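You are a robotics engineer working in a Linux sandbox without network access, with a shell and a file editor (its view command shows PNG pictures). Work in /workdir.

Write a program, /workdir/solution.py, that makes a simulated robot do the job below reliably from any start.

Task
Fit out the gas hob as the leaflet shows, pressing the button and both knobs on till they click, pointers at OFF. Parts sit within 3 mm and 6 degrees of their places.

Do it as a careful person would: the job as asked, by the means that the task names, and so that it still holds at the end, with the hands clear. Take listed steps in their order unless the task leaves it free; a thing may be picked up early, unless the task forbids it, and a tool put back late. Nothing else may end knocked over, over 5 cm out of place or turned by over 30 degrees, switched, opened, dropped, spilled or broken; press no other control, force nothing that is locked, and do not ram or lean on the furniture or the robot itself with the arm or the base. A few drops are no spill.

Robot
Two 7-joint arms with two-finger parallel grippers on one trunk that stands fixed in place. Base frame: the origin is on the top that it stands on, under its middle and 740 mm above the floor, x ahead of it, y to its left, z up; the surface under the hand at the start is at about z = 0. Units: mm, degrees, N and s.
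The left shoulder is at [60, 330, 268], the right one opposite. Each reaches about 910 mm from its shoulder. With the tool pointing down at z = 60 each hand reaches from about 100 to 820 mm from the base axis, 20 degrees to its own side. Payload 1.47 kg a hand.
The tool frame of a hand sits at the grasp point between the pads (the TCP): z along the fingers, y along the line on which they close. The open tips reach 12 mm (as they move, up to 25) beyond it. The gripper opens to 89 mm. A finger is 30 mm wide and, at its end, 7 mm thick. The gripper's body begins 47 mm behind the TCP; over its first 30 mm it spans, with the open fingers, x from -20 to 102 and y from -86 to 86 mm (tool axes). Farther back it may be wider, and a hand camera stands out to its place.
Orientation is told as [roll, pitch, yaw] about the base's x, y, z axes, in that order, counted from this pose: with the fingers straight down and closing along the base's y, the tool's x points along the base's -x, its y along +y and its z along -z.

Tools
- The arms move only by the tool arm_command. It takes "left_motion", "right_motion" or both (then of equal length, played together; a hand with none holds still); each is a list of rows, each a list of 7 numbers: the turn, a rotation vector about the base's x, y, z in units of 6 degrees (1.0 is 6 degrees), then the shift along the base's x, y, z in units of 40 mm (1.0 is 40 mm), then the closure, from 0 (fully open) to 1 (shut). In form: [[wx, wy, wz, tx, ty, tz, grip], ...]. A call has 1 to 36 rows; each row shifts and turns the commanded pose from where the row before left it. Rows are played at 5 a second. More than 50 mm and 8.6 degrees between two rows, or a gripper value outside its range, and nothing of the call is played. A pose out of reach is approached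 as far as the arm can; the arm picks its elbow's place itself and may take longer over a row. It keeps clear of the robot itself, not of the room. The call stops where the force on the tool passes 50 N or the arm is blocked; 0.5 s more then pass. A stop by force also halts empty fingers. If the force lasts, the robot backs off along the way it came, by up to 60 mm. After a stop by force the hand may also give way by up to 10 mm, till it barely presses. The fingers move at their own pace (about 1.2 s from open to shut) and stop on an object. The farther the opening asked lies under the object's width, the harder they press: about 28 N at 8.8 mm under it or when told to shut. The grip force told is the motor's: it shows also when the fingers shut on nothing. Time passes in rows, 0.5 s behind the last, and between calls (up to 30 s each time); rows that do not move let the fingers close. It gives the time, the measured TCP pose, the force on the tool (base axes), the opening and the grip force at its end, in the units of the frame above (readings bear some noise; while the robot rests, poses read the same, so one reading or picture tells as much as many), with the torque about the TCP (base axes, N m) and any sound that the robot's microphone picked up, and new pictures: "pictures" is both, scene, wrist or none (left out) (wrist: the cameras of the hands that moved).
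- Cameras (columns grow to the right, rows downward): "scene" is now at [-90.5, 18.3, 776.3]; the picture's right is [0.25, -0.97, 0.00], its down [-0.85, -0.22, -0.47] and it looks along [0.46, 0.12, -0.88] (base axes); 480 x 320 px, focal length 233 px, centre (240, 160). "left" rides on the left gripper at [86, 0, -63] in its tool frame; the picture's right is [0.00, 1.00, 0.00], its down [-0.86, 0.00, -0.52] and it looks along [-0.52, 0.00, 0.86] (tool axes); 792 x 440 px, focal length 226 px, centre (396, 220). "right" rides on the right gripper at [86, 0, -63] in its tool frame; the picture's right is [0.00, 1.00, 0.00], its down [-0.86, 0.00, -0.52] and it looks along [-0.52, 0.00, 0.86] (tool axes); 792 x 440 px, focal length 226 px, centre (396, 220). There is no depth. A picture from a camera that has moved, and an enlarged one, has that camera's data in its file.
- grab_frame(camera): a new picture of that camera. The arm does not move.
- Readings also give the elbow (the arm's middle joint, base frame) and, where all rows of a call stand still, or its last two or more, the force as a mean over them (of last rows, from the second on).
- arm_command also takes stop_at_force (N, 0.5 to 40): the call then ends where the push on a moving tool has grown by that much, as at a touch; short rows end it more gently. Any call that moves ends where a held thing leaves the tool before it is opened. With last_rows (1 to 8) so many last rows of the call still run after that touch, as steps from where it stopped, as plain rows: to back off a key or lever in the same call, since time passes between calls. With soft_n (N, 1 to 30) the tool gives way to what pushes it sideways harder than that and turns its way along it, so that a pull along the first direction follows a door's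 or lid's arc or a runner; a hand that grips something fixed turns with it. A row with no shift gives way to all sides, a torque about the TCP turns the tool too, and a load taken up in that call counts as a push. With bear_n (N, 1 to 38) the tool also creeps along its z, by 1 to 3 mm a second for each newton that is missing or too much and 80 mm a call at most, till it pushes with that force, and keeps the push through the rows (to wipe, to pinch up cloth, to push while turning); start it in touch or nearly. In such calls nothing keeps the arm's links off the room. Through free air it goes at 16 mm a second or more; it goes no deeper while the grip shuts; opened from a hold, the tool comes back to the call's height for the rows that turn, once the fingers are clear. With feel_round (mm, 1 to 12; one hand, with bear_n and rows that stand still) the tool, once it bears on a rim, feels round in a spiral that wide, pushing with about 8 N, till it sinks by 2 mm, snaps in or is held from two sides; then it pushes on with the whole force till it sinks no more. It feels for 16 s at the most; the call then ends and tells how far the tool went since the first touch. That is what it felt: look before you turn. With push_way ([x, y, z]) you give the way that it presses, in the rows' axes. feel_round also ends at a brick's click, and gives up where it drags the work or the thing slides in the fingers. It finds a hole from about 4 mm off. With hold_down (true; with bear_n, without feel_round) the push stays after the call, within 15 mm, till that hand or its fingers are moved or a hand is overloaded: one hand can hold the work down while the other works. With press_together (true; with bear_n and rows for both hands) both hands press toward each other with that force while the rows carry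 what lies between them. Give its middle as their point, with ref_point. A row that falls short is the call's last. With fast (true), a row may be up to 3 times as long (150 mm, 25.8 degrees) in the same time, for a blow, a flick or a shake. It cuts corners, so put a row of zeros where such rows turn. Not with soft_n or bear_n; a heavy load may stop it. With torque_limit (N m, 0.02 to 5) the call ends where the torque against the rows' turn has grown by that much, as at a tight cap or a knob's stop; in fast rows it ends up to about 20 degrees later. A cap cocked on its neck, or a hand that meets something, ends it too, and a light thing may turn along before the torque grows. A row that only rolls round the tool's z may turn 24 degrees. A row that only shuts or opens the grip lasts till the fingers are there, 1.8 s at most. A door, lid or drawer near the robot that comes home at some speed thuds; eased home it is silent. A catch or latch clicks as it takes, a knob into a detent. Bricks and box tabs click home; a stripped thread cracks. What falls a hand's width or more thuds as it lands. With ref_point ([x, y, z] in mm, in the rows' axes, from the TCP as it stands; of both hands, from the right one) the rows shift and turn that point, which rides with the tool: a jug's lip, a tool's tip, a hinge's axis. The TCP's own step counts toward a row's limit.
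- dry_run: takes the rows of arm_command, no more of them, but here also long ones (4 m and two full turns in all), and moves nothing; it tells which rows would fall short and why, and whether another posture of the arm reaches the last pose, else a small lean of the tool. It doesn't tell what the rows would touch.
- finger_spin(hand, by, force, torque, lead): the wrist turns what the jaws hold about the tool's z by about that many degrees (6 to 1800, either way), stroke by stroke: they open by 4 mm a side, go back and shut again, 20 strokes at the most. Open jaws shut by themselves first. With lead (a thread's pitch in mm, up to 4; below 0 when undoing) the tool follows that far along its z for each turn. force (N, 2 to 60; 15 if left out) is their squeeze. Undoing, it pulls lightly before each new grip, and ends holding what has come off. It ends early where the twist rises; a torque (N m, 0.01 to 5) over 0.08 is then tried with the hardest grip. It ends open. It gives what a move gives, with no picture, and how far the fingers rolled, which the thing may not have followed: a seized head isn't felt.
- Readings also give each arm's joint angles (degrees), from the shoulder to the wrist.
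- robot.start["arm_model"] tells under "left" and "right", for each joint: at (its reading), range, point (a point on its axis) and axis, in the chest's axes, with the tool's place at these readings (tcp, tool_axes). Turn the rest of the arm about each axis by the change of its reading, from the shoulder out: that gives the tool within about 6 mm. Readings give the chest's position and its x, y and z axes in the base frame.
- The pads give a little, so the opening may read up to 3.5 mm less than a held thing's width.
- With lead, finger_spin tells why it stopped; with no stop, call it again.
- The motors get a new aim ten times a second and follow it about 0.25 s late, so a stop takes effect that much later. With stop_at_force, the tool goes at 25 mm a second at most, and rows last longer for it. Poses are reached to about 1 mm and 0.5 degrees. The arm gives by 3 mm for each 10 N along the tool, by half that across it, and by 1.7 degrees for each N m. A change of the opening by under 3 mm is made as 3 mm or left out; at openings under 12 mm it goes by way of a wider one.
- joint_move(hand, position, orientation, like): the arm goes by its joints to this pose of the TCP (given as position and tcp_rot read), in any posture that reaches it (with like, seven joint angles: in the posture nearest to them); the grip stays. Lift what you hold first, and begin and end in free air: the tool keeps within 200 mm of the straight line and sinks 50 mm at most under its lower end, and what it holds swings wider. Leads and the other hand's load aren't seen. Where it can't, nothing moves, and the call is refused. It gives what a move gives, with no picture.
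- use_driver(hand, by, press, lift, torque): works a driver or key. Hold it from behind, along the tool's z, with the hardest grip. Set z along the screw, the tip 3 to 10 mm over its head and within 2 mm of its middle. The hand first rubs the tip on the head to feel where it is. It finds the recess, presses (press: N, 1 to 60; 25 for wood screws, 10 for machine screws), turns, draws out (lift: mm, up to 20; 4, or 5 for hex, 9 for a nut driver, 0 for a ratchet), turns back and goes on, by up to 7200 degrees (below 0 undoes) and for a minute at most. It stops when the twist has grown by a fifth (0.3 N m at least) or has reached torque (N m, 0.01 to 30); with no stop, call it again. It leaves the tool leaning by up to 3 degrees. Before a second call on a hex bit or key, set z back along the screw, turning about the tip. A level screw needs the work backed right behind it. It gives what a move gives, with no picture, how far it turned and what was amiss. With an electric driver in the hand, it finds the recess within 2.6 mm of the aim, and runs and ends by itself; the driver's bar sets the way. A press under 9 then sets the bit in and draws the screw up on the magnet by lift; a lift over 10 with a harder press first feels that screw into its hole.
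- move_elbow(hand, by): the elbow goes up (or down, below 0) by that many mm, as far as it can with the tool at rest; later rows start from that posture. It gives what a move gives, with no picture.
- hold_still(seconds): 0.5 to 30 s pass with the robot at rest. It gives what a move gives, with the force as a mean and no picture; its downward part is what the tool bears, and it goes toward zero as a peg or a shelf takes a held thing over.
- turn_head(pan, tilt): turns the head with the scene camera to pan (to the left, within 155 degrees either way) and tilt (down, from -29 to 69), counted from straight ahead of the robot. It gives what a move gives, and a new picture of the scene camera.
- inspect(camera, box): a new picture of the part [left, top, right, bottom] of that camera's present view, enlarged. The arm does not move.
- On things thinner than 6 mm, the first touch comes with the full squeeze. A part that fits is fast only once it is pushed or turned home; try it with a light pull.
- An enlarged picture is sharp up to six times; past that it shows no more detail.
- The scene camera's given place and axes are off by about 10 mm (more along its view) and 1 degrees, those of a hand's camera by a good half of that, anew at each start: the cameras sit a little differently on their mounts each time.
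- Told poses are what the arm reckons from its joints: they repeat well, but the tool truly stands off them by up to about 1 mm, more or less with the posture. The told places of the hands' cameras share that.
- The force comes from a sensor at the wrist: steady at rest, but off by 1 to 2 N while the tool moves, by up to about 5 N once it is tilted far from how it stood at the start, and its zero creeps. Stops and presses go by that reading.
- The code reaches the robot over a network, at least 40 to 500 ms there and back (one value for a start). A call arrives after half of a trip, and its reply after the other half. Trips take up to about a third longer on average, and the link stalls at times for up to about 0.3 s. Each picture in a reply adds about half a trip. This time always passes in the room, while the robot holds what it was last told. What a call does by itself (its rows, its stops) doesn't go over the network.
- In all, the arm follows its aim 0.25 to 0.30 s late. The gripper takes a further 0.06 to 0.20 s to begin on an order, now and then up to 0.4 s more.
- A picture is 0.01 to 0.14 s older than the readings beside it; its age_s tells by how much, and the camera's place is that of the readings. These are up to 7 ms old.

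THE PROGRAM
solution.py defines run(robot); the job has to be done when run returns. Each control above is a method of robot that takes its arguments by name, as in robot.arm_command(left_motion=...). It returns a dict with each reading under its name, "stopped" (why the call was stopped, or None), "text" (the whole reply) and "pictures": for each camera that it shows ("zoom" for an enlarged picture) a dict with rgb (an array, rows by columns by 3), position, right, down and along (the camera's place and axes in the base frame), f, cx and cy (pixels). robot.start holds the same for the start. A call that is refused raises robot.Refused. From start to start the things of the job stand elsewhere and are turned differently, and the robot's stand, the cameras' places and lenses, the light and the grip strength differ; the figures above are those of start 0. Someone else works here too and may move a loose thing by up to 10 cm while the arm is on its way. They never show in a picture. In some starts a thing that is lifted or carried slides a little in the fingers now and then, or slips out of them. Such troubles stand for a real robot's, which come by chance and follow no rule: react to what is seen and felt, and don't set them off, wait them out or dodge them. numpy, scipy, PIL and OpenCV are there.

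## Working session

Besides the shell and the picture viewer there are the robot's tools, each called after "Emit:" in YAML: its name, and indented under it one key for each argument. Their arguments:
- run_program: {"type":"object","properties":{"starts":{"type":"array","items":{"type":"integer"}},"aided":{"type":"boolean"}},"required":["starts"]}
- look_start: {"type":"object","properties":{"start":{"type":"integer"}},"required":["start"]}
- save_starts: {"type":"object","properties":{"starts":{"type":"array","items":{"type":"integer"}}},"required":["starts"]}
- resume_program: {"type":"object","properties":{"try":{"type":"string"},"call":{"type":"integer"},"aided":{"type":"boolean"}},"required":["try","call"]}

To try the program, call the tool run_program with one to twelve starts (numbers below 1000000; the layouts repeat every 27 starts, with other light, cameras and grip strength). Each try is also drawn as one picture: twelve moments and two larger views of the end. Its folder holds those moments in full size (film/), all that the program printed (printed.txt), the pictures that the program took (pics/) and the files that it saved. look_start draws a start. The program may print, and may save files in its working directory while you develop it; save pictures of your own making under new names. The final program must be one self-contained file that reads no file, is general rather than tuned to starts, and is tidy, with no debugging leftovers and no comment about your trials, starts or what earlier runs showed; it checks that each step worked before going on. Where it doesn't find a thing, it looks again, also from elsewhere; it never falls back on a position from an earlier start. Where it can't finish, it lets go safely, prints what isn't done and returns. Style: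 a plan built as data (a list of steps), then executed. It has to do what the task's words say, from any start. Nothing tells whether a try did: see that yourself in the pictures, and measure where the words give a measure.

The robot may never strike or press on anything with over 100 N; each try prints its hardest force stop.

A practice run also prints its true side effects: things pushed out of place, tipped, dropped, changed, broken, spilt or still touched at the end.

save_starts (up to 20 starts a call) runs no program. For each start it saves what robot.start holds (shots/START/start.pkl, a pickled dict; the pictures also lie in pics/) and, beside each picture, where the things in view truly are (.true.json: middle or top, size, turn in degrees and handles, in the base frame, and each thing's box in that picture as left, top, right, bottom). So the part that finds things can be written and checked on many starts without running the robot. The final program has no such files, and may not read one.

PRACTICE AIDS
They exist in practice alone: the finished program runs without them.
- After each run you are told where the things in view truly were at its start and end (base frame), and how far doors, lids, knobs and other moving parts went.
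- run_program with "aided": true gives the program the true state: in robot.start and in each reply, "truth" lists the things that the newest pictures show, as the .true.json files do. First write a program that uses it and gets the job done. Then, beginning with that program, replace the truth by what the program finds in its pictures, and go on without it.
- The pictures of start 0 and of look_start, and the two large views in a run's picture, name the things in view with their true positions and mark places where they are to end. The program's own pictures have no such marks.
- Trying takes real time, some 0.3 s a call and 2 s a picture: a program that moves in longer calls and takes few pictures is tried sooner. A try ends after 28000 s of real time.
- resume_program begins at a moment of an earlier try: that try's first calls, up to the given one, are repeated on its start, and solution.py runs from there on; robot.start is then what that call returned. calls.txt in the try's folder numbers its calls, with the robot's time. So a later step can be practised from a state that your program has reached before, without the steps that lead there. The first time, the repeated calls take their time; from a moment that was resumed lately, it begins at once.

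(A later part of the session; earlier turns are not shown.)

```bash
cd /workdir && cat src/g_eyes.py src/h_work.py
```

```text
# ----------------------------------------------------------------------------------------------------
# Looking

SEAT_TOLERANCE = 2.7
POINTER_AIM, POINTER_TOLERANCE = 3.0, 4.8       # before and after the press


def viewpoints(hand, point, roll):
    """Tool poses for a look at a point: plumb over it, or else slanting in from the shoulder's side."""
    rolls = (roll, roll + 30, roll - 30)
    for back, height, rolled in itertools.product((0, 60, -60, 130), (130, 190), rolls):
        yield hand.plumb_at(point + height * UP, rolled) @ upright(back, 0)
    hinge = turn(Z, roll / 4) @ unit(np.cross(point - hand.arm.shoulder, UP))
    for distance, slant, rolled in itertools.product((150, 230, 330), (25, 45), rolls):
        plumb = make_pose(-point) @ hand.plumb_at(point + distance * UP, rolled)
        yield make_pose(point, rotation_by(slant * hinge)) @ plumb


class Eyes:
    """Takes the pictures and keeps the bench's record up to date from them."""

    def __init__(self, rig):
        self.rig, self.bench = rig, rig.bench
        self.cameras = {name: Camera(picture) for name, picture in rig.robot.start["pictures"].items()}
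        self.overviews = []

    def view(self, camera, picture, covers=()):
        return View(picture, self.cameras[camera], np.vstack([self.rig.spheres(), *covers]))

    def wide(self, hand, covers=()):
        return self.view(hand.side, self.rig.call("grab_frame", camera=hand.side)["pictures"][hand.side], covers)

    def zoomed(self, hand, part, margin=14.0, covers=()):
        """An enlarged picture of a part."""
        told = self.rig.robot.start["pictures"][hand.side]
        size, focal = np.array(np.shape(told["rgb"])[1::-1]), told["f"]
        camera = hand.pose @ HAND_CAMERA @ self.cameras[hand.side].correction()
        local = apply(inverse(camera), part.middle + 0.2 * part.kind.height * UP)
        reach = size * np.clip((1.3 * part.kind.radius + margin) * focal / local[2] / size[1], 1 / 12, 1 / 2)
        middle = np.clip(size / 2 + focal * local[:2] / local[2], reach, size - reach)
        box = [round(edge) for edge in (*(middle - reach), *(middle + reach))]
        picture = self.rig.call("inspect", camera=hand.side, box=box)["pictures"]["zoom"]
        return self.view(hand.side, picture, covers)

    def head_sweep(self, pans, tilt):
        return [self.view("scene", self.rig.call("turn_head", pan=pan, tilt=tilt)["pictures"]["scene"])
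                for pan in pans]

    def spin(self, hand, posture):
        """Pictures from one posture with the hand rolled to three angles."""
        views = []
        space = hand.space(self.bench.obstacles(), parked=True)
        for roll in hand.nearest_first(-120, 0, 120):
            goal = np.r_[posture[:6], roll]
            if np.min(space.clearance(goal)) > 15 and hand.try_travel(goal):
                views.append(self.wide(hand))
        return views

    def lookouts(self, hand, near):
        """Postures high over the bench with their distances from a pose, the nearest first."""
        poses = [hand.plumb_at(apply(upright(*hand.arm.shoulder[:2], 400, azimuth), [radius, 0, 0]))
                 for azimuth in range(-90, 91, 45) for radius in (300, 540)]
        found = [(apart(pose, near), hand, hand.posture_for(pose)) for pose in poses if self.bench.holds(pose[:3, 3])]
        return sorted((lookout for lookout in found if lookout[2] is not None), key=lambda lookout: lookout[0])

    def visits(self, hand, choices):
        """Takes the hand to one pose of each choice, the first that it can reach, and yields its posture."""
        for poses in choices:
            posture = first(map(hand.posture_for, poses))
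            if posture is not None and hand.try_travel(posture):
                yield posture

    def hob_views(self, hand):
        """Pictures from close above the hob, looking four ways in turn."""
        hob = self.bench.hob
        spots = sorted(apply(hob, box(range(-160, 161, 40), (-50, 0, 50), [215])), key=lambda spot: (
            norm(spot[:2] - hob[:2, 3]) / 3 + abs(hand.distance_to(spot) - 420)))
        choices = [[hand.plumb_at(spot, roll) @ upright(-70, 0) for spot in spots]
                   for roll in hand.nearest_first(-135, -45, 45, 135)]
        return [self.wide(hand) for _ in self.visits(hand, choices)]

    def go_round(self, point):
        """Holds a camera on three sides of a point in turn, if the hands get there, and yields its hand."""
        count = 0
        for hand in sorted(self.rig.hands, key=lambda hand: hand.distance_to(point) + 250 * hand.is_parked):
            hand.set_opening(FULL_OPENING)
            for _ in self.visits(hand, [viewpoints(hand, point, roll) for roll in hand.nearest_first(-110, 0, 110)]):
                count += 1
                yield hand
            if count > 1:
                return

    def find_bench(self):
        for pans, tilt in (((-85, 85, 15), 52), ((50, -50, -130, 130, 0), 65)):
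            self.overviews += self.head_sweep(pans, tilt)
            found = find_bench_top(self.overviews)
            if found:
                self.bench.top, self.bench.top_half = found
                return
        raise DeadEnd("the bench top is not in sight")

    def refine_bench(self):
        """Measure the bench top again, with the head's camera calibrated on the hob."""
        fit = fit_shape(self.overviews, HOB_SHAPE, self.bench.hob, np.zeros(6), (30, 16, 10, 6, 4),
                        cameras=[self.cameras["scene"]])
        found = fit.agreement > 0.7 and find_bench_top(self.overviews)
        if found:
            self.bench.top, self.bench.top_half = found

    def survey(self):
        """Find the hob, the leaflet and the parts, and calibrate the hands' cameras on the hob."""
        bench, hands, views = self.bench, self.rig.hands, []
        bench.hob = bench.leaflet = None
        for lookouts in itertools.zip_longest(*(self.lookouts(hand, bench.top) for hand in hands)):
            for _, hand, posture in filter(None, lookouts):
                views += self.spin(hand, posture)
            bench.hob = find_hob(views, bench)
            bench.leaflet = None if bench.hob is None else find_leaflet(views, bench)
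            if bench.leaflet is None:
                continue
            for hand in sorted(hands, key=lambda hand: hand.is_parked):
                views += self.hob_views(hand)
            fit = calibrate_on_hob(views, bench.hob, [self.cameras[hand.side] for hand in hands])
            bench.hob, bench.leaflet = fit.pose, find_leaflet(views, bench)
            if fit.agreement > 0.55 and bench.leaflet is not None:
                self.note_parts(views)
                return
            bench.hob = bench.leaflet = None
        raise DeadEnd("the hob and its leaflet are not in sight")

    def note_parts(self, views, around=None):
        """Bring the list of loose parts up to date, the latest seen last. Gives those that were seen."""
        bench, blocks, seen = self.bench, self.bench.screens(), []
        for part in list(bench.loose):
            if part.stands_on_bench and (around is None or norm((part.middle - around)[:2]) < CLOSE_BY):
                under_hand = part.kind is SUPPORT and around is not None
                closest = views if under_hand else best_views(views, part.middle, blocks)
                fit = fit_part(closest, part.kind, part.pose, (7, 4, 2), blocks)
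                if fit.is_sure:
                    part.pose = fit.pose
                    seen.append(part)
                elif looks_gone(closest, part, blocks):
                    bench.forget(part)
        for kind, fit in find_parts(views, bench, around):
            rivals = [part for part in bench.loose if apart(part.pose, fit.pose) < 25]
            if all(part.stands_on_bench and part not in seen and fit.in_sight > 0.85 for part in rivals):
                is_back = kind in bench.last_seen and apart(bench.last_seen[kind], fit.pose) < 10
                seen.append(Part(kind, fit.pose, is_confirmed=is_back))
                bench.loose = [part for part in bench.loose if part not in rivals]
        ranked = seen + [part for part in reversed(bench.loose) if part not in seen]
        bench.loose = [part for index, part in enumerate(ranked)
                       if sum(other.kind is part.kind for other in ranked[:index]) < bench.still_loose(part.kind)][::-1]
        return [part for part in seen if part in bench.loose]

    def sweeps(self, near):
        """Pictures from one lookout after another, beginning near a pose."""
        lookouts = [lookout for hand in self.rig.hands for lookout in self.lookouts(hand, near)]
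        for _, hand, posture in sorted(lookouts, key=lambda lookout: lookout[0] + 150 * lookout[1].is_parked):
            yield self.spin(hand, posture)

    def search(self, kind, point, radius):
        """Fits of a fallen part within that distance of a point, from pictures taken all round it."""
        bench, suspect = self.bench, Part(kind, make_pose(point - kind.height / 2 * UP))
        bars = [placed(bar_spheres(), part.pose) for part in bench.loose + bench.seated() if part.kind is SUPPORT]
        views = [self.zoomed(hand, suspect, 25 + 0.7 * radius, bars) for hand in self.go_round(point)]
        return FallenSearch(views, bench, kind).fits(point, radius)

    def close_looks(self, kind):
        """Search the bench area by area, from where a part was lost, and yield a close fit of each suspect."""
        bench, near = self.bench, self.bench.last_seen.get(kind, self.bench.top)[:3, 3]
        areas = apply(bench.top, level_grid(120 - bench.top_half, bench.top_half - 60, 205, 0).reshape(-1, 3))
        areas = [area for area in areas if min(hand.distance_to(area) for hand in self.rig.hands) < 1050]
        for area in [near, *sorted(areas, key=lambda area: norm(area - near))]:
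            for suspect in self.search(kind, np.r_[area[:2], 40], 170)[:3]:
                if suspect.sureness > 0.45:
                    yield from self.search(kind, kind.middle(suspect.pose), 0)[:1]

    def find_fallen(self, kind):
        """Note the first sure fit of a fallen part, or else the best of the fair ones."""
        best = Fit(None, 0.5, 1.0)
        for fit in self.close_looks(kind):
            best = max(best, fit, key=lambda fit: fit.sureness)
            if best.is_sure:
                break
        if best.pose is not None:
            self.bench.loose.append(Part(kind, best.pose, is_confirmed=True))

    def look_for(self, kind):
        """Look for all parts that fell, and on until a loose part of this kind is known. Tells whether one is."""
        def known():
            return any(part.kind is kind for part in self.bench.loose)

        for fallen in sorted(self.bench.fallen, key=lambda fallen: -fallen.radius):
            self.find_fallen(fallen)
            self.bench.fallen.remove(fallen)
        if not known():
            for views in self.sweeps(self.bench.last_seen.get(kind, self.bench.top)):
                self.note_parts(views)
                if known():
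                    break
        return known()

    def measure_loose(self, hand, part):
        """Measure the part under the hand, and those round it. A confirmed part need not show from here."""
        seen = self.note_parts([self.wide(hand)], hand.pose[:3, 3]) if part.stands_on_bench else [part]
        if part not in seen and not (part.is_confirmed and part in self.bench.loose):
            self.bench.forget(part)
            raise Setback(f"the {part.kind.name} is no longer where it was")

    def measure_held(self, hand, tolerance=0.7):
        """Measure how the part sits in the fingers."""
        grip = hand.held
        fit = fit_held(self.zoomed(hand, hand.load), grip, hand.pose, tolerance)
        if fit.sureness < 0.45:
            raise Setback(f"the {grip.kind.name} does not sit well in the fingers")
        hand.held = Grip(grip.kind, inverse(fit.pose) @ hand.pose)

    def measure_hob(self, hand):
        """Measure the hob from the posture in which the hand is to work on it."""
        covers = [placed(part_spheres(part.kind), part.pose) for part in self.bench.seated() + [hand.load]]
        fit = fit_shape([self.wide(hand, covers)], HOB_SHAPE, self.bench.hob, np.array([3, 3, 1, 0.2, 0.2, 1]),
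                        (6, 3, 2, 1.5))
        if fit.agreement < 0.35:
            raise HobMoved("the hob is no longer where it was")
        here = apply(inverse(self.bench.hob), hand.pose[:3, 3] * [1, 1, 0] + CUP_Z * UP)
        self.bench.hob = upright(*apply(fit.pose, here)[:2], 0, yaw_of(fit.pose)) @ upright(*-here[:2])

    def fit_at_seat(self, views, step):
        """Fits the step's part at its seat. Gives the fit and by how much the part is shifted and turned."""
        seat, period = self.bench.seat(step), step.kind.period
        fit = fit_part(views, step.kind, seat, (8, 5, 3, 1.5))
        return fit, apart(fit.pose, seat), abs(wrap(yaw_of(inverse(seat) @ fit.pose), period)) if period else 0

    def check_seated(self, hand, step, most_turn):
        """Look at a part that was let go. One that is not on its seat counts as loose again."""
        fit, shifted, turned = self.fit_at_seat([self.zoomed(hand, Part(step.kind, self.bench.seat(step)))], step)
        if fit.sureness < 0.45 or shifted > SEAT_TOLERANCE or turned > most_turn:
            self.bench.undo(step)
            raise Setback(f"the {step.kind.name} is not on its seat")

    def look_over(self):
        """Look the hob over and undo the steps whose parts have left their seats. A cap hides its crown."""
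        views = self.hob_views(self.rig.working_hand)
        for step, part in list(zip(self.bench.fitted, self.bench.seated()))[::-1]:
            closest = best_views(views, part.middle, ())
            if closest and all(cover.kind is SUPPORT for cover in self.bench.covering(step)):
                fit, shifted, _ = self.fit_at_seat(closest, step)
                if fit.agreement < 0.35 or shifted > 5:
                    self.bench.undo(step)

# ----------------------------------------------------------------------------------------------------
# Doing the steps

TRIES_PER_STEP = 20
LOW_HOVER = 30.0
PRESS_FORCES = (20, 30, 40, 40)


class Fitter:
    def __init__(self, robot):
        self.bench = Bench()
        self.rig = Rig(robot, self.bench)
        self.eyes = Eyes(self.rig)
        self.chooser = Chooser(self.bench, self.rig.hands, self.rig.feet)

    def approach(self, move):
        """Come down over the part in two stages, looking at it each time. Gives the way down to the grip."""
        hand, part = move.hand, move.part
        hand.set_opening(part.kind.width + OPEN_TO_TAKE)
        for _ in range(4):
            descent = self.chooser.taking(hand, move.grip, part.pose, near=move.posture)
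            if descent is None:
                raise Setback(f"the {part.kind.name} needs another grip")
            hand.travel(descent.hover)
            move.posture = descent.hover
            for height in (LOW_HOVER, 0):
                before = part.pose
                self.eyes.measure_loose(hand, part)
                pose = followed(descent.pose, before, part)
                room = hand.space(self.bench.obstacles(without=part)).tool_clearance(pose, descent.beside)
                if apart(pose, descent.pose) > 12 or angle_between(pose, descent.pose) > 10 or room < LEAST_ROOM:
                    break
                descent.pose = pose
                if not height:
                    return descent
                if not hand.glide(descent.above(descent.height)) or not hand.glide(descent.above(height)):
                    hand.failed.append(descent.hover)
                    break
            hand.rise(descent.top)
        raise Setback(f"the hand does not get down to the {part.kind.name}")

    def grasp(self, move):
        hand, kind = move.hand, move.part.kind
        descent = self.approach(move)
        path = [descent.above(0), descent.pose] if descent.beside.any() else [descent.pose]
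        there = hand.glide(descent.above(LOW_HOVER)) and all(hand.glide(pose, 5, stop_at_force=6) for pose in path)
        if there:
            hand.set_opening(0)
        else:
            hand.failed.append(descent.hover)
        if not there or abs(hand.opening - kind.width) > 4.5:
            hand.set_opening(kind.width + OPEN_TO_TAKE)
            hand.glide(descent.above(hand.aim[2, 3] - descent.pose[2, 3] + 2), 5)
            self.bench.doubt(move.part)
            raise Setback(f"the fingers did not get hold of the {kind.name}")
        return descent

    def take(self, move):
        hand, part = move.hand, move.part
        descent, is_upright = self.grasp(move), tip_of(part.pose) == UPRIGHT
        self.bench.forget(part)
        hand.held = Grip(part.kind, inverse(part.pose) @ hand.pose)
        if descent.beside.any():
            hand.glide(descent.above(1), 5)
        elif is_upright:
            self.eyes.measure_held(hand, tolerance=3)
        hand.glide(descent.above(descent.height), 12)
        if is_upright:
            self.eyes.measure_held(hand)

    def let_go(self, hand, width, height):
        hand.held = None
        hand.set_opening(width + OPEN_TO_LEAVE)
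        hand.rise(height)

    def slide(self, move):
        hand, part = move.hand, move.part
        descent = self.grasp(move)
        start = hand.pose
        hand.glide(make_pose(move.slide + 2 * UP) @ hand.aim, 5, stop_at_force=12)
        part.pose = make_pose((hand.pose[:3, 3] - start[:3, 3]) * [1, 1, 0]) @ part.pose
        self.let_go(hand, part.kind.width + 6, descent.top)

    def bring_over(self, hand, place, free):
        """Carry the held part over a place; gives the way down and the pose that the part is to have."""
        for short in (0, 3):
            descent = self.chooser.leaving(hand, hand.held, raised(place, short), free, hand.posture)
            if descent:
                hand.travel(descent.hover)
                return descent, make_pose(place[:3, 3], (descent.pose @ inverse(hand.held.tool))[:3, :3])
        raise Setback(f"the {hand.held.kind.name} cannot be put there with this grip")

    def put_down(self, hand, place):
        kind = hand.held.kind
        descent, place = self.bring_over(hand, place, free=True)
        hand.glide(raised(descent.pose, -4), 4, stop_at_force=3)
        part = Part(kind, place)
        self.bench.loose.append(part)
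        if not part.stands_on_bench or hand.load.lowest > 3:
            self.bench.doubt(part)
        self.let_go(hand, kind.width, descent.top)

    def put_away(self, hand):
        """Set the held part down upright on the nearest free spot, or else on what is under it."""
        part = hand.load
        hand.rise(hand.aim[2, 3] + self.bench.carrying_height() - part.lowest)
        for spot in self.chooser.free_spots(part, [hand])[:20]:
            if self.chooser.leaving(hand, hand.held, part.kind.lying(*spot), free=True):
                return self.put_down(hand, part.kind.lying(*spot))
        return self.lower_and_let_go(hand)

    def lower_and_let_go(self, hand):
        part, height = hand.load, hand.aim[2, 3]
        self.bench.doubt(part)
        hand.glide(raised(hand.aim, -height), 5, stop_at_force=3)
        self.let_go(hand, part.kind.width, height)

    def lower_onto_seat(self, hand, step, target):
        """Lower the part until it bears, feeling for the seat if it catches. Tells whether it sank home."""
        def is_home():
            return hand.pose[2, 3] - target[2, 3] < 0.42 * step.lead and apart(hand.pose, target) < 6

        heavy = step.kind is SUPPORT
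        if not hand.settle(raised(target, step.lead + 3)):
            return False
        hand.glide(raised(hand.aim, -step.lead - 9), 2, stop_at_force=10 if heavy else 5)
        if not is_home():
            hand.command(hand.still(2), bear_n=12 if heavy else 8, feel_round=4)
            hand.aim = hand.pose
            hand.check_load()
        return is_home()

    def fit(self, hand, step):
        """Put the held part on its seat and let go."""
        for _ in range(3):
            descent, place = self.bring_over(hand, self.bench.seat(step), free=False)
            on_hob = inverse(self.bench.hob) @ place
            self.eyes.measure_held(hand)
            if hand.glide(raised(self.bench.hob @ on_hob @ hand.held.tool, step.lead + 14), 12):
                self.eyes.measure_hob(hand)
                self.eyes.measure_held(hand)
                if self.lower_onto_seat(hand, step, self.bench.hob @ on_hob @ hand.held.tool):
                    self.bench.fitted.append(step)
                    self.let_go(hand, step.kind.width, descent.top)
                    return self.eyes.check_seated(hand, step, POINTER_AIM)
            else:
                hand.failed.append(descent.hover)
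            hand.rise(descent.top)
        raise Setback(f"the {step.kind.name} does not go onto its seat")

    def press(self, hand, step, clicks_before):
        """Press a seated part with the shut fingertips until it has clicked."""
        seat, top = self.bench.seat(step), step.seat[2] + step.kind.height + tip_reach(0)
        over, height = make_pose([*seat[:2, 3], top], hand.aim[:3, :3]), hand.aim[2, 3]
        hand.set_opening(0)
        for force in PRESS_FORCES:
            if self.rig.clicks > clicks_before:
                break
            hand.glide(raised(over, 6))
            hand.glide(raised(over, -20), 1, stop_at_force=force)
        hand.rise(height)
        self.eyes.check_seated(hand, step, POINTER_TOLERANCE)
        if self.rig.clicks == clicks_before:
            self.bench.undo(step)
            raise Setback(f"the {step.kind.name} did not click")

    def next_move(self, step):
        """The next move toward a step. If there is none, its parts are looked for anew."""
        for _ in range(2):
            move = self.eyes.look_for(step.kind) and self.chooser.choose(step)
            if move:
                return move
            self.bench.fallen.add(step.kind)
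            for part in [part for part in self.bench.loose if part.kind is step.kind]:
                self.bench.doubt(part)
        raise DeadEnd(f"no {step.kind.name} is in sight and in reach")

    def advance(self, step):
        """Make the next move toward a step."""
        move = self.next_move(step)
        if move.slide is not None:
            return self.slide(move)
        self.take(move)
        if move.onward is not None:
            return self.put_down(move.hand, move.onward)
        clicks = self.rig.clicks
        self.fit(move.hand, step)
        return self.press(move.hand, step, clicks) if step.press else None

    def clear_hands(self):
        """Put down what is held and lift the hands clear of everything."""
        for hand in self.rig.hands:
            for release in (self.put_away, self.lower_and_let_go):
                try:
                    if hand.held:
                        release(hand)
                except Setback as setback:
                    print(setback)
            hand.rise(self.bench.carrying_height() + 40)

    def attempt(self, step):
        try:
            self.advance(step)
        except Setback as setback:
            print(f"{step.label}: {setback}")
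            self.clear_hands()
            if isinstance(setback, HobMoved):
                self.eyes.survey()

    def work_through(self, plan):
        """Work on the first step that is not done, until a last look shows that all are."""
        self.eyes.find_bench()
        self.eyes.survey()
        self.eyes.refine_bench()
        tries = dict.fromkeys(plan, 0)
        while step := first(step for step in plan if step not in self.bench.fitted):
            tries[step] += 1
            if tries[step] > TRIES_PER_STEP:
                raise DeadEnd(f"giving up on this step: {step.label}")
            self.attempt(step)
            if len(self.bench.fitted) == len(plan) or tries[step] % 5 == 0:
                self.eyes.look_over()


def followed(tool, before, part):
    """The tool's pose, moved along with a part that was thought to lie at `before`."""
    spin = yaw_of(inverse(before) @ part.pose)
    needless = spin - wrap(spin, part.kind.period) if part.kind.period else spin
    return part.pose @ upright(0, 0, 0, -needless) @ inverse(before) @ tool


def run(robot):
    fitter = Fitter(robot)
    try:
        fitter.work_through(PLAN)
    except (DeadEnd, Setback, robot.Refused) as trouble:
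        print(trouble)
    fitter.clear_hands()
    undone = [step.label for step in PLAN if step not in fitter.bench.fitted]
    print("Not done: " + "; ".join(undone) if undone else "The hob is fitted out.")
```

```bash
cd /workdir && cat src/e_view.py; sed -n 1,250p src/f_find.py
```

```text
# ----------------------------------------------------------------------------------------------------
# Pictures

HAND_CAMERA = make_pose([86, 0, -63], turn(Y, -31.1) @ turn(Z, 90))     # in the tool's frame
GREY, GREEN, RED = np.array([[1 / 3, 1 / 3, 1 / 3], [-0.5, 1, -0.5], [1, -0.5, -0.5]], np.float32)
BENCH_GREEN = 0.14      # how much greener than grey the bench top is


def smoothed(picture):
    return cv2.GaussianBlur(np.asarray(picture["rgb"], np.float32), (0, 0), 0.7) + 8


class Camera:
    """What is learnt about one camera: its tint, and the shift and turn from its told place to the true one."""

    def __init__(self, picture):
        self.mount = np.zeros(6)
        colours = smoothed(picture).reshape(-1, 3)
        colours = colours[colours @ GREY > 50]
        counts, levels = np.histogram(np.log(colours) @ GREEN, 100, (-0.15, 0.35))
        counts = gaussian_filter1d(counts.astype(float), 1.5)
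        pairs = counts * np.interp(levels[:-1] + BENCH_GREEN, levels[:-1], counts, right=0)
        self.balance = np.array([1, math.exp(-levels[np.argmax(pairs)]), 1], np.float32)

    def correction(self, mount=None):
        mount = self.mount if mount is None else mount
        return make_pose(mount[:3], rotation_by(mount[3:]))


class View:
    """A picture, with the spheres (the robot's body) and the blocks that hide things in it."""

    def __init__(self, picture, camera, spheres):
        self.camera, self.colours = camera, smoothed(picture) * camera.balance
        self.size = np.array(self.colours.shape[1::-1])
        self.focal, self.centre = picture["f"], np.array([picture["cx"], picture["cy"]]) - 0.5
        axes = np.stack([picture["right"], picture["down"], picture["along"]], 1)
        self.told = make_pose(picture["position"], axes)
        self.spheres = spheres[norm(spheres[:, :3] - picture["position"]) > spheres[:, 3] + 4]
        grey, greenness = self.colours @ GREY, np.log(self.colours) @ GREEN / BENCH_GREEN
        self.shade = grey / self.bench_level(grey, (greenness > 0.6) & (grey > 40))
        self.bench = np.clip(1.4 * greenness - 0.2, 0, 1) * np.clip(3 * self.shade - 1, 0, 1)
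        self.free_depth = self.depth_map(self.spheres)

    def bench_level(self, grey, is_bench):
        """How bright the bench is round each pixel."""
        def spread(values):
            small = cv2.resize(values.astype(np.float32), tuple(self.size // 8), interpolation=cv2.INTER_AREA)
            return cv2.resize(cv2.GaussianBlur(small, (0, 0), self.focal / 60), tuple(self.size))
        overall = np.median(grey[is_bench] if is_bench.any() else grey)
        return (spread(grey * is_bench) + 0.01 * overall) / (spread(is_bench) + 0.01)

    def depth_map(self, spheres, margin=2.0):
        """For every fourth pixel, how far the sight is free of these spheres."""
        rays, centres = unit(self.rays(level_grid((0, 0), self.size, 4, 0)[..., :2])), spheres[:, :3] - self.eye
        along = rays @ centres.T
        met = (along > 0) & (norm(centres) ** 2 - along ** 2 < (spheres[:, 3] + margin) ** 2)
        return np.where(met, along, 1e4).min(-1).astype(np.float32)

    def pose(self, mount=None):
        return self.told @ self.camera.correction(mount)

    @property
    def eye(self):
        return self.pose()[:3, 3]

    def rays(self, pixels):
        pose = self.pose()
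        return (pixels - self.centre) / self.focal @ pose[:3, :2].T + pose[:3, 2]

    def project(self, points, mount=None):
        pose = self.pose(mount)
        local = (points - pose[:3, 3]) @ pose[:3, :3]
        return self.centre + self.focal * local[..., :2] / np.maximum(local[..., 2:], 1e-3)

    def scale(self, points):
        """Pixels to the millimetre at these points."""
        return self.focal / norm(points - self.eye)

    def detail(self, points):
        """The same on a level surface, in the direction in which it is foreshortened."""
        return self.scale(points) * unit(self.eye - points)[..., 2]

    def shows(self, points, blocks=()):
        pixels = self.project(points)
        shown = ((pixels >= 2) & (pixels < self.size - 3)).all(-1)
        shown &= sample(self.free_depth, pixels / 4, cv2.INTER_NEAREST) > norm(points - self.eye)
        for block in blocks:
            shown &= ~block.hides(points, self.eye)
        return shown

    def at(self, channel, points):
        return sample(channel, self.project(points))


def sample(channel, pixels, how=cv2.INTER_LINEAR):
    grid = np.clip(pixels, -1e4, 1e4).astype(np.float32).reshape(len(pixels), -1, 2)
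    values = cv2.remap(channel, grid, None, how, borderMode=cv2.BORDER_REPLICATE)
    return values.reshape(pixels.shape[:-1] + channel.shape[2:])


def level_grid(low, high, cell, z):
    """Points of a level grid; its first index runs along y and its second along x."""
    x, y = np.meshgrid(np.arange(low[0], high[0], cell), np.arange(low[1], high[1], cell))
    return np.stack([x, y, np.full(x.shape, float(z))], -1)


def find_bench_top(views):
    """The pose and the half sizes of the green bench top, whose far long edge runs along the wall, or None."""
    grid = level_grid((-1500, -1700), (1700, 1700), 10, 0)
    green = np.zeros(grid.shape[:2], bool)
    for view in views:
        near = norm(grid - view.eye) < 2.6 * view.eye[2]
        green |= near & view.shows(grid) & (view.at(view.bench, grid) > 0.7)
    green = cv2.morphologyEx(green.astype(np.uint8), cv2.MORPH_OPEN, np.ones((3, 3)))
    _, labels, stats, _ = cv2.connectedComponentsWithStats(green)
    points = grid[(green > 0) & (stats[labels, cv2.CC_STAT_AREA] > 150)]
    if len(points) < 2000:
        return None
    (x, y), sides, yaw = cv2.minAreaRect(points[:, :2].astype(np.float32))
    yaw = wrap(yaw + (90 if sides[0] < sides[1] else 0) - 90, 180) + 90
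    return upright(x, y, 0, yaw), np.array([max(sides), min(sides)]) / 2


# ----------------------------------------------------------------------------------------------------
# Finding things in pictures

# Mixes of the colours in which the ground is brighter than a thing of that colour.
CONTRASTS = {"steel": [7 * GREEN], "light": [3 * GREEN - 1.5 * GREY], "dark": [3 * GREEN + 1.5 * GREY],
             "glossy": [3 * GREEN + 1.5 * GREY, 5 * GREEN], "red": [GREY - 1.5 * RED, -2.5 * RED],
             "shiny": [4 * GREEN - 2 * GREY, 2.5 * GREY, -2.5 * GREY]}
MOUNT_ERROR = np.array([5.0, 5.0, 5.0, 0.6, 0.6, 0.6])
LEVEL_LEEWAY = np.array([15.0, 15.0, 0, 0, 0, 8.0])     # of a thing that stands on something level
LEANING_LEEWAY = LEVEL_LEEWAY + [0, 0, 8, 12, 12, 0]
FAINTEST_EDGE = 0.22
CLOSE_BY = 260.0
OUTLINE, SPOT, RIM = range(3)
POINTER = np.array([(x, y, KNOB.height) for x, y in ((-1.5, 4), (1.5, 4), (1.5, 16.2), (-1.5, 16.2))])


def box(x, y, z):
    return np.array(list(itertools.product(x, y, z)), float)


def lathed(*profile):
    return np.vstack([ring(radius, z, 48) for radius, z in profile])


def circle(centre, radius, z):
    return ring(radius, z, int(np.clip(2 * radius, 10, 48))) + [*centre, 0]


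def underneath(radius, z):
    return ring(radius, z, 30)[::-1]


@dataclass
class Shape:
    """How a thing looks: the corners of its convex solids, and closed lines round its finer features."""
    colour: str
    solids: list
    spots: tuple = ()       # darker than what is round them
    rims: tuple = ()        # darker or brighter, as the light falls
    spacing: float = 3.0
    tolerance: float = 0.8  # an edge that is found this near to its place counts as agreeing

    def along(self, loop):
        """Points spaced along a closed line, and the line's directions there."""
        spans = np.roll(loop, -1, 0) - loop
        counts = np.maximum(np.round(norm(spans) / self.spacing), 1).astype(int)
        side = np.repeat(np.arange(len(counts)), counts)
        shares = (np.arange(len(side)) - (np.cumsum(counts) - counts)[side] + 0.5) / counts[side]
        return loop[side] + shares[:, None] * spans[side], unit(spans[side])

    def markings(self):
        """Rows of point, direction, normal and sort. A line runs counterclockwise round its normal."""
        rows = [np.zeros((0, 10))]
        for sort, loop in [(SPOT, spot) for spot in self.spots] + [(RIM, rim) for rim in self.rims]:
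            points, ways = self.along(loop)
            normal = unit(np.cross(loop, np.roll(loop, -1, 0)).sum(0))
            rows.append(np.c_[points, ways, np.tile([*normal, sort], (len(points), 1))])
        return np.vstack(rows)

    def outline(self, pose, eye):
        """Points on the outline seen from `eye`, and its directions there."""
        ahead = unit(pose[:3, 3] - eye) if np.abs(self.solids[0]).max() < 50 else -UP
        right = unit(np.cross(ahead, [0.1, 1, 0.2]))
        to_eye = inverse(make_pose(eye, np.c_[right, np.cross(right, ahead), -ahead])) @ pose

        def flat(points):
            seen = apply(to_eye, points).astype(np.float32)
            return seen[:, :2] / np.maximum(-seen[:, 2:], 1)

        hulls = [solid[cv2.convexHull(flat(solid), returnPoints=False).ravel()] for solid in self.solids]
        lines = [self.along(hull) for hull in hulls]
        points, ways = map(np.vstack, zip(*lines))
        owner = np.repeat(np.arange(len(hulls)), [len(line) for line, _ in lines])
        keep, seen, depths = np.ones(len(points), bool), flat(points), -apply(to_eye, points)[:, 2]
        for index, corners in enumerate(map(flat, hulls)):
            outward = unit(np.roll(corners, -1, 0) - corners) @ [[0, -1], [1, 0]]
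            keep &= (owner == index) | ((seen @ outward.T - (corners * outward).sum(1)).max(1) * depths > 1)
        return points[keep], ways[keep]

    def edges(self, pose, eye):
        """Points on the edges seen from `eye`, the edges' directions there, and the sort of each edge."""
        (points, ways), marks = self.outline(pose, eye), self.markings
        marks = marks[(unit(apply(inverse(pose), eye) - marks[:, :3]) * marks[:, 6:9]).sum(1) > 0.25]
        sorts = np.r_[np.full(len(points), OUTLINE), marks[:, 9].astype(int)]
        return np.vstack([points, marks[:, :3]]), np.vstack([ways, marks[:, 3:6]]), sorts

    def stencil(self, yaw, cell, band):
        """Weights that give 1 on a map where the shape is 1 and the ground round it is 0."""
        plans = [solid @ turn(Z, yaw)[:2].T / cell for solid in self.solids]
        reach, pen = math.ceil(band / cell), cv2.getStructuringElement
        half = math.ceil(np.abs(np.vstack(plans)).max()) + reach + 1
        body = np.zeros((2 * half + 1,) * 2, np.uint8)
        for plan in plans:
            cv2.fillConvexPoly(body, cv2.convexHull(((plan + half) * 16).astype(np.int32)), 1, shift=4)
        pen = pen(cv2.MORPH_ELLIPSE, (2 * reach + 1,) * 2)
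        inner, outer = body - cv2.erode(body, pen), cv2.dilate(body, pen) - body
        return (inner / inner.sum() - outer / outer.sum()).astype(np.float32)


def all_round(points, count):
    return [points @ turn(Z, angle).T for angle in np.arange(count) * 360 / count]


def support_shape():
    quarter = [box((69.1, 78.8), (-78.8, 78.8), (28.1, 37.8)), box((25, 78.8), (-3.9, 3.9), (39.8, 47.9)),
               lathed((4, 0), (4, 28))[::4] + [SUPPORT_LEG, SUPPORT_LEG, 0]]
    return Shape("dark", [solid for piece in quarter for solid in all_round(piece, 4)], spacing=5, tolerance=1.5)


def crown_shape(radius, fallen):
    """Its plumb faces mirror the bench, so of an upright one only the top makes the outline."""
    inner, outer, bore, spigot = radius - 1.7, radius + 0.1, radius - 14.6, radius - 9.4
    notch = np.array([(inner, 0.75, 20), (inner, -0.75, 20), (outer, -0.75, 19.5), (outer, 0.75, 19.5)])
    slot = np.array([(outer, 0.75, 19), (outer, -0.75, 19), (outer, -0.75, 13.2), (outer, 0.75, 13.2)])
    top, bottom, mouth = (radius - 0.2, 19.3), (radius - 0.2, 9.5), circle((0, 0), bore, 19.4)
    if not fallen:
        return Shape("light", [lathed(top)], all_round(notch, 24), [mouth])
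    return Shape("shiny", [lathed(top, bottom), lathed((spigot, 0.3), (spigot, 9))],
                 all_round(notch, 24) + all_round(slot, 24), [mouth, underneath(bore, 0)])


def cap_shape(radius):
    solids = [lathed((radius - 0.1, 7.1), (radius - 0.1, 14.2), (radius - 1.85, 16)),
              lathed((radius - 16.8, 0), (radius - 15.6, 1.3), (radius - 15.6, 7))]
    return Shape("dark", solids, rims=[underneath(radius - 16.2, 0.6)])


@functools.cache
def shape_of(kind, fallen=False):
    if kind is SUPPORT:
        return support_shape()
    if kind is KNOB:
        return Shape("glossy", [lathed((18, 0), (17.7, 22), (15.7, 24))], [underneath(3.4, 1.2)],
                     [POINTER] if fallen else ())
    if kind is BUTTON:
        return Shape("red", [lathed((10.9, 0), (10.7, 16), (8.7, 18))], [underneath(4.4, 1.2)],
                     [circle((0, 0), 10.7, 16), circle((0, 0), 8.7, 18), underneath(10.9, 0)] if fallen else ())
    return crown_shape(kind.radius, fallen) if kind.colour == "light" else cap_shape(kind.radius)


def hob_shape():
    plate = box(*np.outer(PLATE_HALF, (-1, 1)), (BODY_Z, PLATE_Z))
    body = box(*np.outer(BODY_HALF, (-1, 1)), (0, BODY_Z))
    rims = [circle(LARGE_CUP, radius, CUP_Z - 0.4) for radius in (21.3, 31.8)]
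    rims += [circle(SMALL_CUP, radius, CUP_Z - 0.4) for radius in (15.0, 24.8)]
    rims += [circle(xy, radius, 47.0) for xy in SOCKETS for radius in (6.0, 8.8)]
    return Shape("steel", [plate, body], [circle(xy, 2.55, PLATE_Z + 0.7) for xy in OFF_DOTS], rims, 6.0)


def leaflet_solid():
    (length, depth), ridge = LEAFLET_HALF, LEAFLET_HALF[1] - LEAFLET_LEAN * LEAFLET_HEIGHT
    return np.vstack([box((-length, length), (-depth, depth), [0]),
                      box((-length, length), [ridge], [LEAFLET_HEIGHT])])


HOB_SHAPE, LEAFLET_SHAPE = hob_shape(), Shape("light", [leaflet_solid()], spacing=10.0)
POINTER_SHAPE = Shape("light", [POINTER], spacing=0.5)


@dataclass
class Match:
    """Where a picture shows the edges of a shape."""
    view: View
    points: np.ndarray      # in the shape's frame
    pixels: np.ndarray
    normals: np.ndarray
    sorts: np.ndarray
    looked_for: int         # how many edge points are in sight
    in_all: int

    def misses(self, pose, mount=None):
        return ((self.view.project(apply(pose, self.points), mount) - self.pixels) * self.normals).sum(1)


def expected_edges(view, shape, pose, blocks):
    """Where the pose puts those edges of the shape that the picture can show, or None."""
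    points, ways, sorts = shape.edges(pose, view.eye)
    in_all, shown = len(points), view.shows(apply(pose, points), blocks)
    shown &= (sorts == OUTLINE) | (view.scale(apply(pose, points)) * shape.spacing > 2.5)
    if shown.sum() < 6:
        return None
    points, ways, sorts = points[shown], ways[shown], sorts[shown]
    pixels = view.project(apply(pose, points))
    normals = unit(view.project(apply(pose, points + 0.1 * ways)) - pixels) @ [[0, 1], [-1, 0]]
    return Match(view, points, pixels, normals, sorts, len(points), in_all)


def edge_strength(edges, colour, shifts, width=1.0):
    """How strongly each edge shows when it is shifted by each of these amounts, all in pixels."""
    inner, outer = (sample(edges.view.colours, (edges.pixels + side * edges.normals)[:, None] + shifts)
                    for side in (-width, width))
    change = (outer - inner) / ((outer + inner) @ GREY / 2).mean(1)[:, None, None]
    contrast, brighter = np.max([change @ mix for mix in CONTRASTS[colour]], 0), 2.5 * change @ GREY
    return np.choose(edges.sorts[:, None], [contrast, brighter, np.abs(brighter)])


def match_edges(view, shape, pose, reach, blocks=()):
    """Looks for each edge of the shape within `reach` mm of where the pose puts it."""
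    edges = expected_edges(view, shape, pose, blocks)
    if edges is None:
        return None
    spans = np.maximum(reach * view.scale(apply(pose, edges.points)), 1.5)
    steps = np.linspace(-1, 1, 2 * int(np.clip(2 * np.median(spans), 4, 24)) + 1)
    strength = edge_strength(edges, shape.colour, (spans[:, None] * steps)[..., None] * edges.normals[:, None])
    best = np.argmax(strength * (1 - 0.4 * steps ** 2), 1)
    at = np.clip(best, 1, len(steps) - 2)
    before, peak, after = (strength[np.arange(len(at)), at + i] for i in (-1, 0, 1))
    finer = np.clip((before - after) / (2 * np.minimum(before - 2 * peak + after, -1e-6)), -1, 1)
    pixels = edges.pixels + (spans * (steps[at] + finer * (steps[1] - steps[0])))[:, None] * edges.normals
    found = (best == at) & (peak > FAINTEST_EDGE)
    return replace(edges, points=edges.points[found], pixels=pixels[found], normals=edges.normals[found],
                   sorts=edges.sorts[found])


@dataclass
class Fit:
    pose: np.ndarray
    agreement: float = 0.0      # the share of the edges in sight that were found in their place
    in_sight: float = 0.0       # the share of the edges in sight, in the best picture
    markings: float = 0.0       # the part of the agreement that comes from spots and rims

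    @property
    def sureness(self):
        return self.agreement * min(1.0, 0.5 + self.in_sight)

    @property
    def is_sure(self):
        return self.sureness > 0.6

    @property
    def merit(self):
        """Of two fits to the same outline, the one that also explains markings is the better."""
        return self.sureness + 2 * min(self.markings, 0.12) * self.agreement


def fit_shape(views, shape, pose, leeway, reaches, blocks=(), pivot=None, cameras=()):
    """Moves a pose until the shape's edges lie on those in the pictures.

    `leeway` is the likely shift and turn along the axes of `pivot`, by default the shape's own.
    The mounts of the given cameras are corrected along with the pose.
    """
    pivot = pose if pivot is None else pivot
    held_at, scales = inverse(pivot) @ pose, np.concatenate([leeway] + [MOUNT_ERROR] * len(cameras))
    state = np.concatenate([np.zeros(6)] + [camera.mount / MOUNT_ERROR for camera in cameras])
    free = np.flatnonzero(scales)

    def unpack(state):
        change, *mounts = (state * scales).reshape(-1, 6)
        return pivot @ make_pose(change[:3], rotation_by(change[3:])) @ held_at, dict(zip(cameras, mounts))
```

```bash
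cd /workdir && sed -n 251,480p src/f_find.py; awk 'length>120 {print FILENAME": "FNR": "length}' src/?_*.py
```

```text
    def misses(state):
        pose, mounts = unpack(state)
        return np.concatenate([match.misses(pose, mounts.get(match.view.camera)) for match in matches])

    for reach in reaches:
        matches = list(filter(None, (match_edges(view, shape, pose, reach, blocks) for view in views)))
        if sum(len(match.points) for match in matches) < 6:
            return Fit(pose)
        scale = np.concatenate([match.view.scale(apply(pose, match.points)) for match in matches])
        errors, step = misses(state), np.zeros(len(free))
        slopes = np.stack([misses(state + 0.01 * nudge) - errors for nudge in np.eye(len(state))[free]], 1) / 0.01
        for width in np.array([1, 0.5, 0.3, 0.2, 0.15]) * reach:
            left = errors + slopes @ step
            weights = 1 / (1 + (left / np.maximum(width * scale, 0.4)) ** 2) ** 2 / (1 + (0.7 * scale) ** 2)
            normal = (slopes.T * weights) @ slopes + np.eye(len(free))
            step = -np.linalg.solve(normal, slopes.T @ (weights * errors) + state[free])
        state[free] += step
        pose, mounts = unpack(state)
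        for camera, mount in mounts.items():
            camera.mount = mount
    agreeing = np.abs(errors + slopes @ step) < np.maximum(0.8, shape.tolerance * scale)
    shares = agreeing / sum(match.looked_for for match in matches)
    return Fit(pose, shares.sum(), max(match.looked_for / match.in_all for match in matches),
               shares[np.concatenate([match.sorts for match in matches]) != OUTLINE].sum())


def solid_map(views, grid, bench, blocks=()):
    """For each point of a level grid: 0.5 where a thing is seen, -0.5 where the bench is, 0 where neither."""
    total, weight = np.zeros(grid.shape[:2]), np.full(grid.shape[:2], 1e-4)
    for view in views:
        share = view.shows(grid, blocks) * view.detail(grid) ** 2
        total, weight = total + share * (0.5 - view.at(view.bench, grid)), weight + share
    return (total / weight * bench.holds(grid)).astype(np.float32)


def likely_places(solid, grid, shape, yaws, band, least):
    """Upright poses at which the shape stands out in a solid map, the clearest first."""
    cell = norm(grid[0, 1] - grid[0, 0])
    scores = np.array([cv2.filter2D(solid, -1, shape.stencil(yaw, cell, band), borderType=cv2.BORDER_CONSTANT)
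                       for yaw in yaws])
    best = scores.max(0)
    peaks = np.argwhere((best > least) & (best == cv2.dilate(best, np.ones((9, 9)))))
    return [upright(*grid[i, j, :2], 0, yaws[np.argmax(scores[:, i, j])])
            for i, j in sorted(peaks, key=lambda peak: -best[tuple(peak)])]


def bench_grid(bench, cell, z, around=None):
    """A level grid over the whole bench, or else close round a point."""
    corners = apply(bench.top, box(*np.outer(bench.top_half, (-1, 1)), [0]))[:, :2]
    low, high = corners.min(0), corners.max(0)
    return level_grid(*((low, high) if around is None else (around[:2] - CLOSE_BY, around[:2] + CLOSE_BY)), cell, z)


def find_hob(views, bench):
    """The rough pose of the hob's plate, either way round, or None."""
    grid = bench_grid(bench, 6, PLATE_Z)
    places = likely_places(solid_map(views, grid, bench), grid, HOB_SHAPE, range(0, 180, 3), 24, 0.5)
    return places[0] if places else None


def calibrate_on_hob(views, rough, cameras):
    """Fits the hob and the cameras' mounts together. The cups and sockets tell which end is which."""
    fit = fit_shape(views, HOB_SHAPE, rough, LEVEL_LEEWAY, (16, 10, 6, 4), cameras=cameras)
    fit = max((fit_shape(views, HOB_SHAPE, fit.pose @ upright(0, 0, 0, yaw), LEVEL_LEEWAY, (2,)) for yaw in (0, 180)),
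              key=lambda fit: fit.agreement)
    return fit_shape(views, HOB_SHAPE, fit.pose, LEVEL_LEEWAY, (2.5, 1.5, 1.5), cameras=cameras)


def find_leaflet(views, bench):
    """The pose of the leaflet, which stands with its back to the wall, or None."""
    views = [view for view in views if view.eye[2] > LEAFLET_HEIGHT + 50]
    grid, blocks = bench_grid(bench, 6, 0), bench.hob_blocks()
    yaws = yaw_of(bench.top) + np.arange(-45, 46, 3)
    places = likely_places(solid_map(views, grid, bench, blocks), grid, LEAFLET_SHAPE, yaws, 24, 0.2)
    places = [place for place in places if bench.holds(apply(place, circle((0, 40), 80, 0))).all()][:4]
    fits = [fit_shape(views, LEAFLET_SHAPE, place, LEVEL_LEEWAY, (40, 25, 12, 6, 4), blocks) for place in places]
    return max(fits, key=lambda fit: fit.agreement).pose if fits else None


def best_views(views, point, blocks, count=3):
    """The pictures that show a point, the closest first."""
    showing = [view for view in views if view.shows(point + ring(12, 0, 4), blocks).mean() > 0.6]
    return sorted(showing, key=lambda view: -view.detail(point))[:count]


def fit_part(views, kind, pose, reaches, blocks=()):
    """Fits a part that stands at about that pose."""
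    fit = fit_shape(views, shape_of(kind), pose, LEVEL_LEEWAY, reaches, blocks)
    if kind is KNOB and fit.agreement:
        fit.pose = turned_to_pointer(views, fit.pose)
    return fit


def turned_to_pointer(views, pose):
    """A knob's pose, turned about its axis so that its y runs along the white pointer."""
    angles = np.arange(-180, 180, 2.0)
    rays = apply(pose, np.linspace((0, 6, KNOB.height), (0, 13, KNOB.height), 6) @ turn(Z, -angles))
    light = sum(view.at(view.shade, rays).mean(1) * view.scale(pose[:3, 3]) ** 2 for view in views)
    rough = pose @ upright(0, 0, 0, angles[np.argmax(gaussian_filter1d(light, 4, mode="wrap"))])
    fit = fit_shape(views, POINTER_SHAPE, rough, LEVEL_LEEWAY * 2, (2, 1.2, 0.8))
    return rough @ upright(0, 0, 0, yaw_of(inverse(rough) @ fit.pose)) if fit.is_sure else rough


def fit_held(view, grip, tool, tolerance):
    """Fits a part in the fingers. Unless it looks to be where it was, it may have slid or swung."""
    kind, expected = grip.kind, tool @ inverse(grip.tool)
    fit = fit_shape([view], shape_of(kind), expected, LEVEL_LEEWAY, (4, 3, 2, 1.5))
    stayed = apart(fit.pose, expected) < tolerance
    if not (fit.is_sure and stayed):
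        pads = tool @ upright(0, 0, tip_reach(kind.width) - 4)
        swings, sway = ((0, 10, -10, 20, -20, 32, -32), 6.0) if kind is SUPPORT else ((0,), 2.5)
        guesses = [raised(pads @ make_pose(np.zeros(3), turn(Y, swing)) @ inverse(pads) @ expected, height)
                   for swing in swings for height in (0, -5, 5)]
        leeway, reaches = np.array([4, 2, 4, 1, sway, 8]), (8, 5, 3, 2, 1.5)
        slid = max((fit_shape([view], shape_of(kind), guess, leeway, reaches, pivot=pads) for guess in guesses),
                   key=lambda fit: fit.sureness)
        fit = fit if stayed and slid.sureness < fit.sureness + 0.1 else slid
    if kind is KNOB:
        fit.pose = turned_to_pointer([view], fit.pose)
    return fit


def looks_gone(views, part, blocks):
    """Whether a picture shows the bare bench where the part was."""
    points = apply(part.pose, part_spheres(part.kind)[:, :3])
    return any(view.shows(points, blocks).mean() > 0.7 and np.median(view.at(view.bench, points)) > 0.7
               for view in views)


def find_parts(views, bench, around=None):
    """The parts that stand on the bench in these pictures, as (kind, fit), the surest first."""
    blocks, sightings = bench.screens(), []
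    for kinds, z, yaws in (([SUPPORT], 34, range(0, 90, 4)), (ROUND_KINDS, 14, [0])):
        grid = bench_grid(bench, 4, z, around)
        solid = solid_map(views, grid, bench, blocks)
        for kind in kinds:
            for place in likely_places(solid, grid, shape_of(kind), yaws, 8, 0.25)[:12]:
                closest = best_views(views, raised(place, z)[:3, 3], blocks)
                sightings.append((kind, fit_part(closest, kind, place, (9, 6, 4, 2), blocks)))
    kept = []
    for kind, fit in sorted(sightings, key=lambda sighting: -sighting[1].sureness):
        if fit.is_sure and all(apart(fit.pose, other.pose) > 25 for _, other in kept):
            kept.append((kind, fit))
    return kept


def ways_to_lie(kind):
    """The tips and yaws with which a fallen part may come to rest. A flat one may lean on something."""
    if kind is SUPPORT:
        return [(UPRIGHT, yaw) for yaw in range(0, 90, 5)]
    leaning = list(itertools.product((20, 40, 140, 160), range(0, 360, 30))) if kind.rim else []
    return [(UPRIGHT, 0), (UPSIDE_DOWN, 0)] + [(ON_ITS_SIDE, yaw) for yaw in range(0, 360, 15)] + leaning


@dataclass
class FallenSearch:
    """Searches pictures for a part that may lie any way up, level or leaning on something."""
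    views: list
    bench: Bench
    kind: Kind

    def __post_init__(self):
        self.shape, self.blocks = shape_of(self.kind, fallen=True), self.bench.screens()
        self.step = 2 + 0.05 * self.kind.radius
        self.shifts = self.step * box(range(-6, 7), range(-6, 7), [0])

    def scanned(self, pose):
        """The pose, shifted on the level to where most of the shape's edges show."""
        middle, found = self.kind.middle(pose), [np.zeros((10, len(self.shifts)))]
        for edges in filter(None, (expected_edges(view, self.shape, pose, self.blocks) for view in self.views)):
            shifts = edges.view.project(middle + self.shifts) - edges.view.project(middle)
            strength = edge_strength(edges, self.shape.colour, shifts, 0.6 * self.step * edges.view.scale(middle))
            found.append(np.clip(strength[edges.sorts != SPOT] / FAINTEST_EDGE - 0.5, 0, 1))
        shares = np.vstack(found).mean(0)
        return Fit(make_pose(self.shifts[np.argmax(shares)]) @ pose, shares.max(), 1.0)

    def fitted(self, pose, reaches, leeway):
        rolling = np.r_[0, 0, 0, 8 * (tip_of(pose) == ON_ITS_SIDE), 0, 0]
        pivot = upright(*self.kind.middle(pose), math.degrees(math.atan2(pose[Y, Z], pose[X, Z])))
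        return fit_shape(self.views, self.shape, pose, leeway + rolling, reaches, self.blocks, pivot)

    def refined(self, rough):
        """A level fit and a leaning one. The freer fit counts for less, the more so if it only floats."""
        pose = turned_to_pointer(self.views, rough.pose) if self.kind is KNOB else rough.pose
        leaning = self.fitted(pose, np.geomspace(1 + 0.2 * self.kind.radius, 1.5, 6), LEANING_LEEWAY)
        leaning.agreement -= 0.16 if abs(leaning.pose[Z, Z]) > 0.998 else 0.08
        return self.fitted(pose, (4, 2, 1.5), LEVEL_LEEWAY), leaning

    def is_possible(self, fit):
        """Whether the fit is not one of a known part, and sinks into neither the bench nor the hob."""
        corners = apply(fit.pose, np.vstack(self.shape.solids))
        known = [part for part in self.bench.loose + self.bench.seated()
                 if (part.kind is SUPPORT) == (self.kind is SUPPORT)]
        return (corners[:, 2].min() > -3 and self.bench.hob_blocks()[1].distance(corners).min() > -1
                and all(norm(self.kind.middle(fit.pose) - part.middle) > 12 for part in known)
                and all(part.block.distance(corners).min() > -6
                        for part in self.bench.seated() if part.kind is not SUPPORT))

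    def thinned(self, fits, count, sort_of):
        """The possible fits, the likeliest first, with no more than so many of a sort at any one place."""
        kept = []
        for fit in filter(self.is_possible, sorted(fits, key=lambda fit: -fit.merit)[:600]):
            alike = [norm(self.kind.middle(fit.pose) - self.kind.middle(other.pose)) < 20
                     for other in kept if sort_of(other.pose) == sort_of(fit.pose)]
            if fit.agreement > 0.2 and sum(alike) < count:
                kept.append(fit)
        return kept

    def guesses(self, tile):
        """The poses to scan from, unless there is only bare bench to be seen round that point."""
        points = tile + 1.3 * self.shifts + 9 * UP
        covered = [view.shows(points) & (view.at(view.bench, points) < 0.5) for view in self.views]
        floors = self.bench.floors(tile, 6 * self.step) if np.sum(covered) > 3 else []
        poses = [self.kind.lying(*tile[:2], *way) for way in ways_to_lie(self.kind)]
        lowest = [apply(pose, np.vstack(self.shape.solids))[:, 2].min() for pose in poses]
        return [raised(pose, floor - low) for floor in floors for pose, low in zip(poses, lowest)]

    def fits(self, point, radius):
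        """Fits within that distance of a point, the likeliest first."""
        tiles = 13 * self.step * box(range(-6, 7), range(-6, 7), [0])
        tiles = tiles[norm(tiles) <= radius] + [*point[:2], 0]
        roughs = [self.scanned(pose) for tile in tiles[self.bench.holds(tiles)] for pose in self.guesses(tile)]
        fits = [fit for rough in self.thinned(roughs, 4, tip_of)[:60] for fit in self.refined(rough)]
        return self.thinned(fits, 1, lambda pose: None)
```

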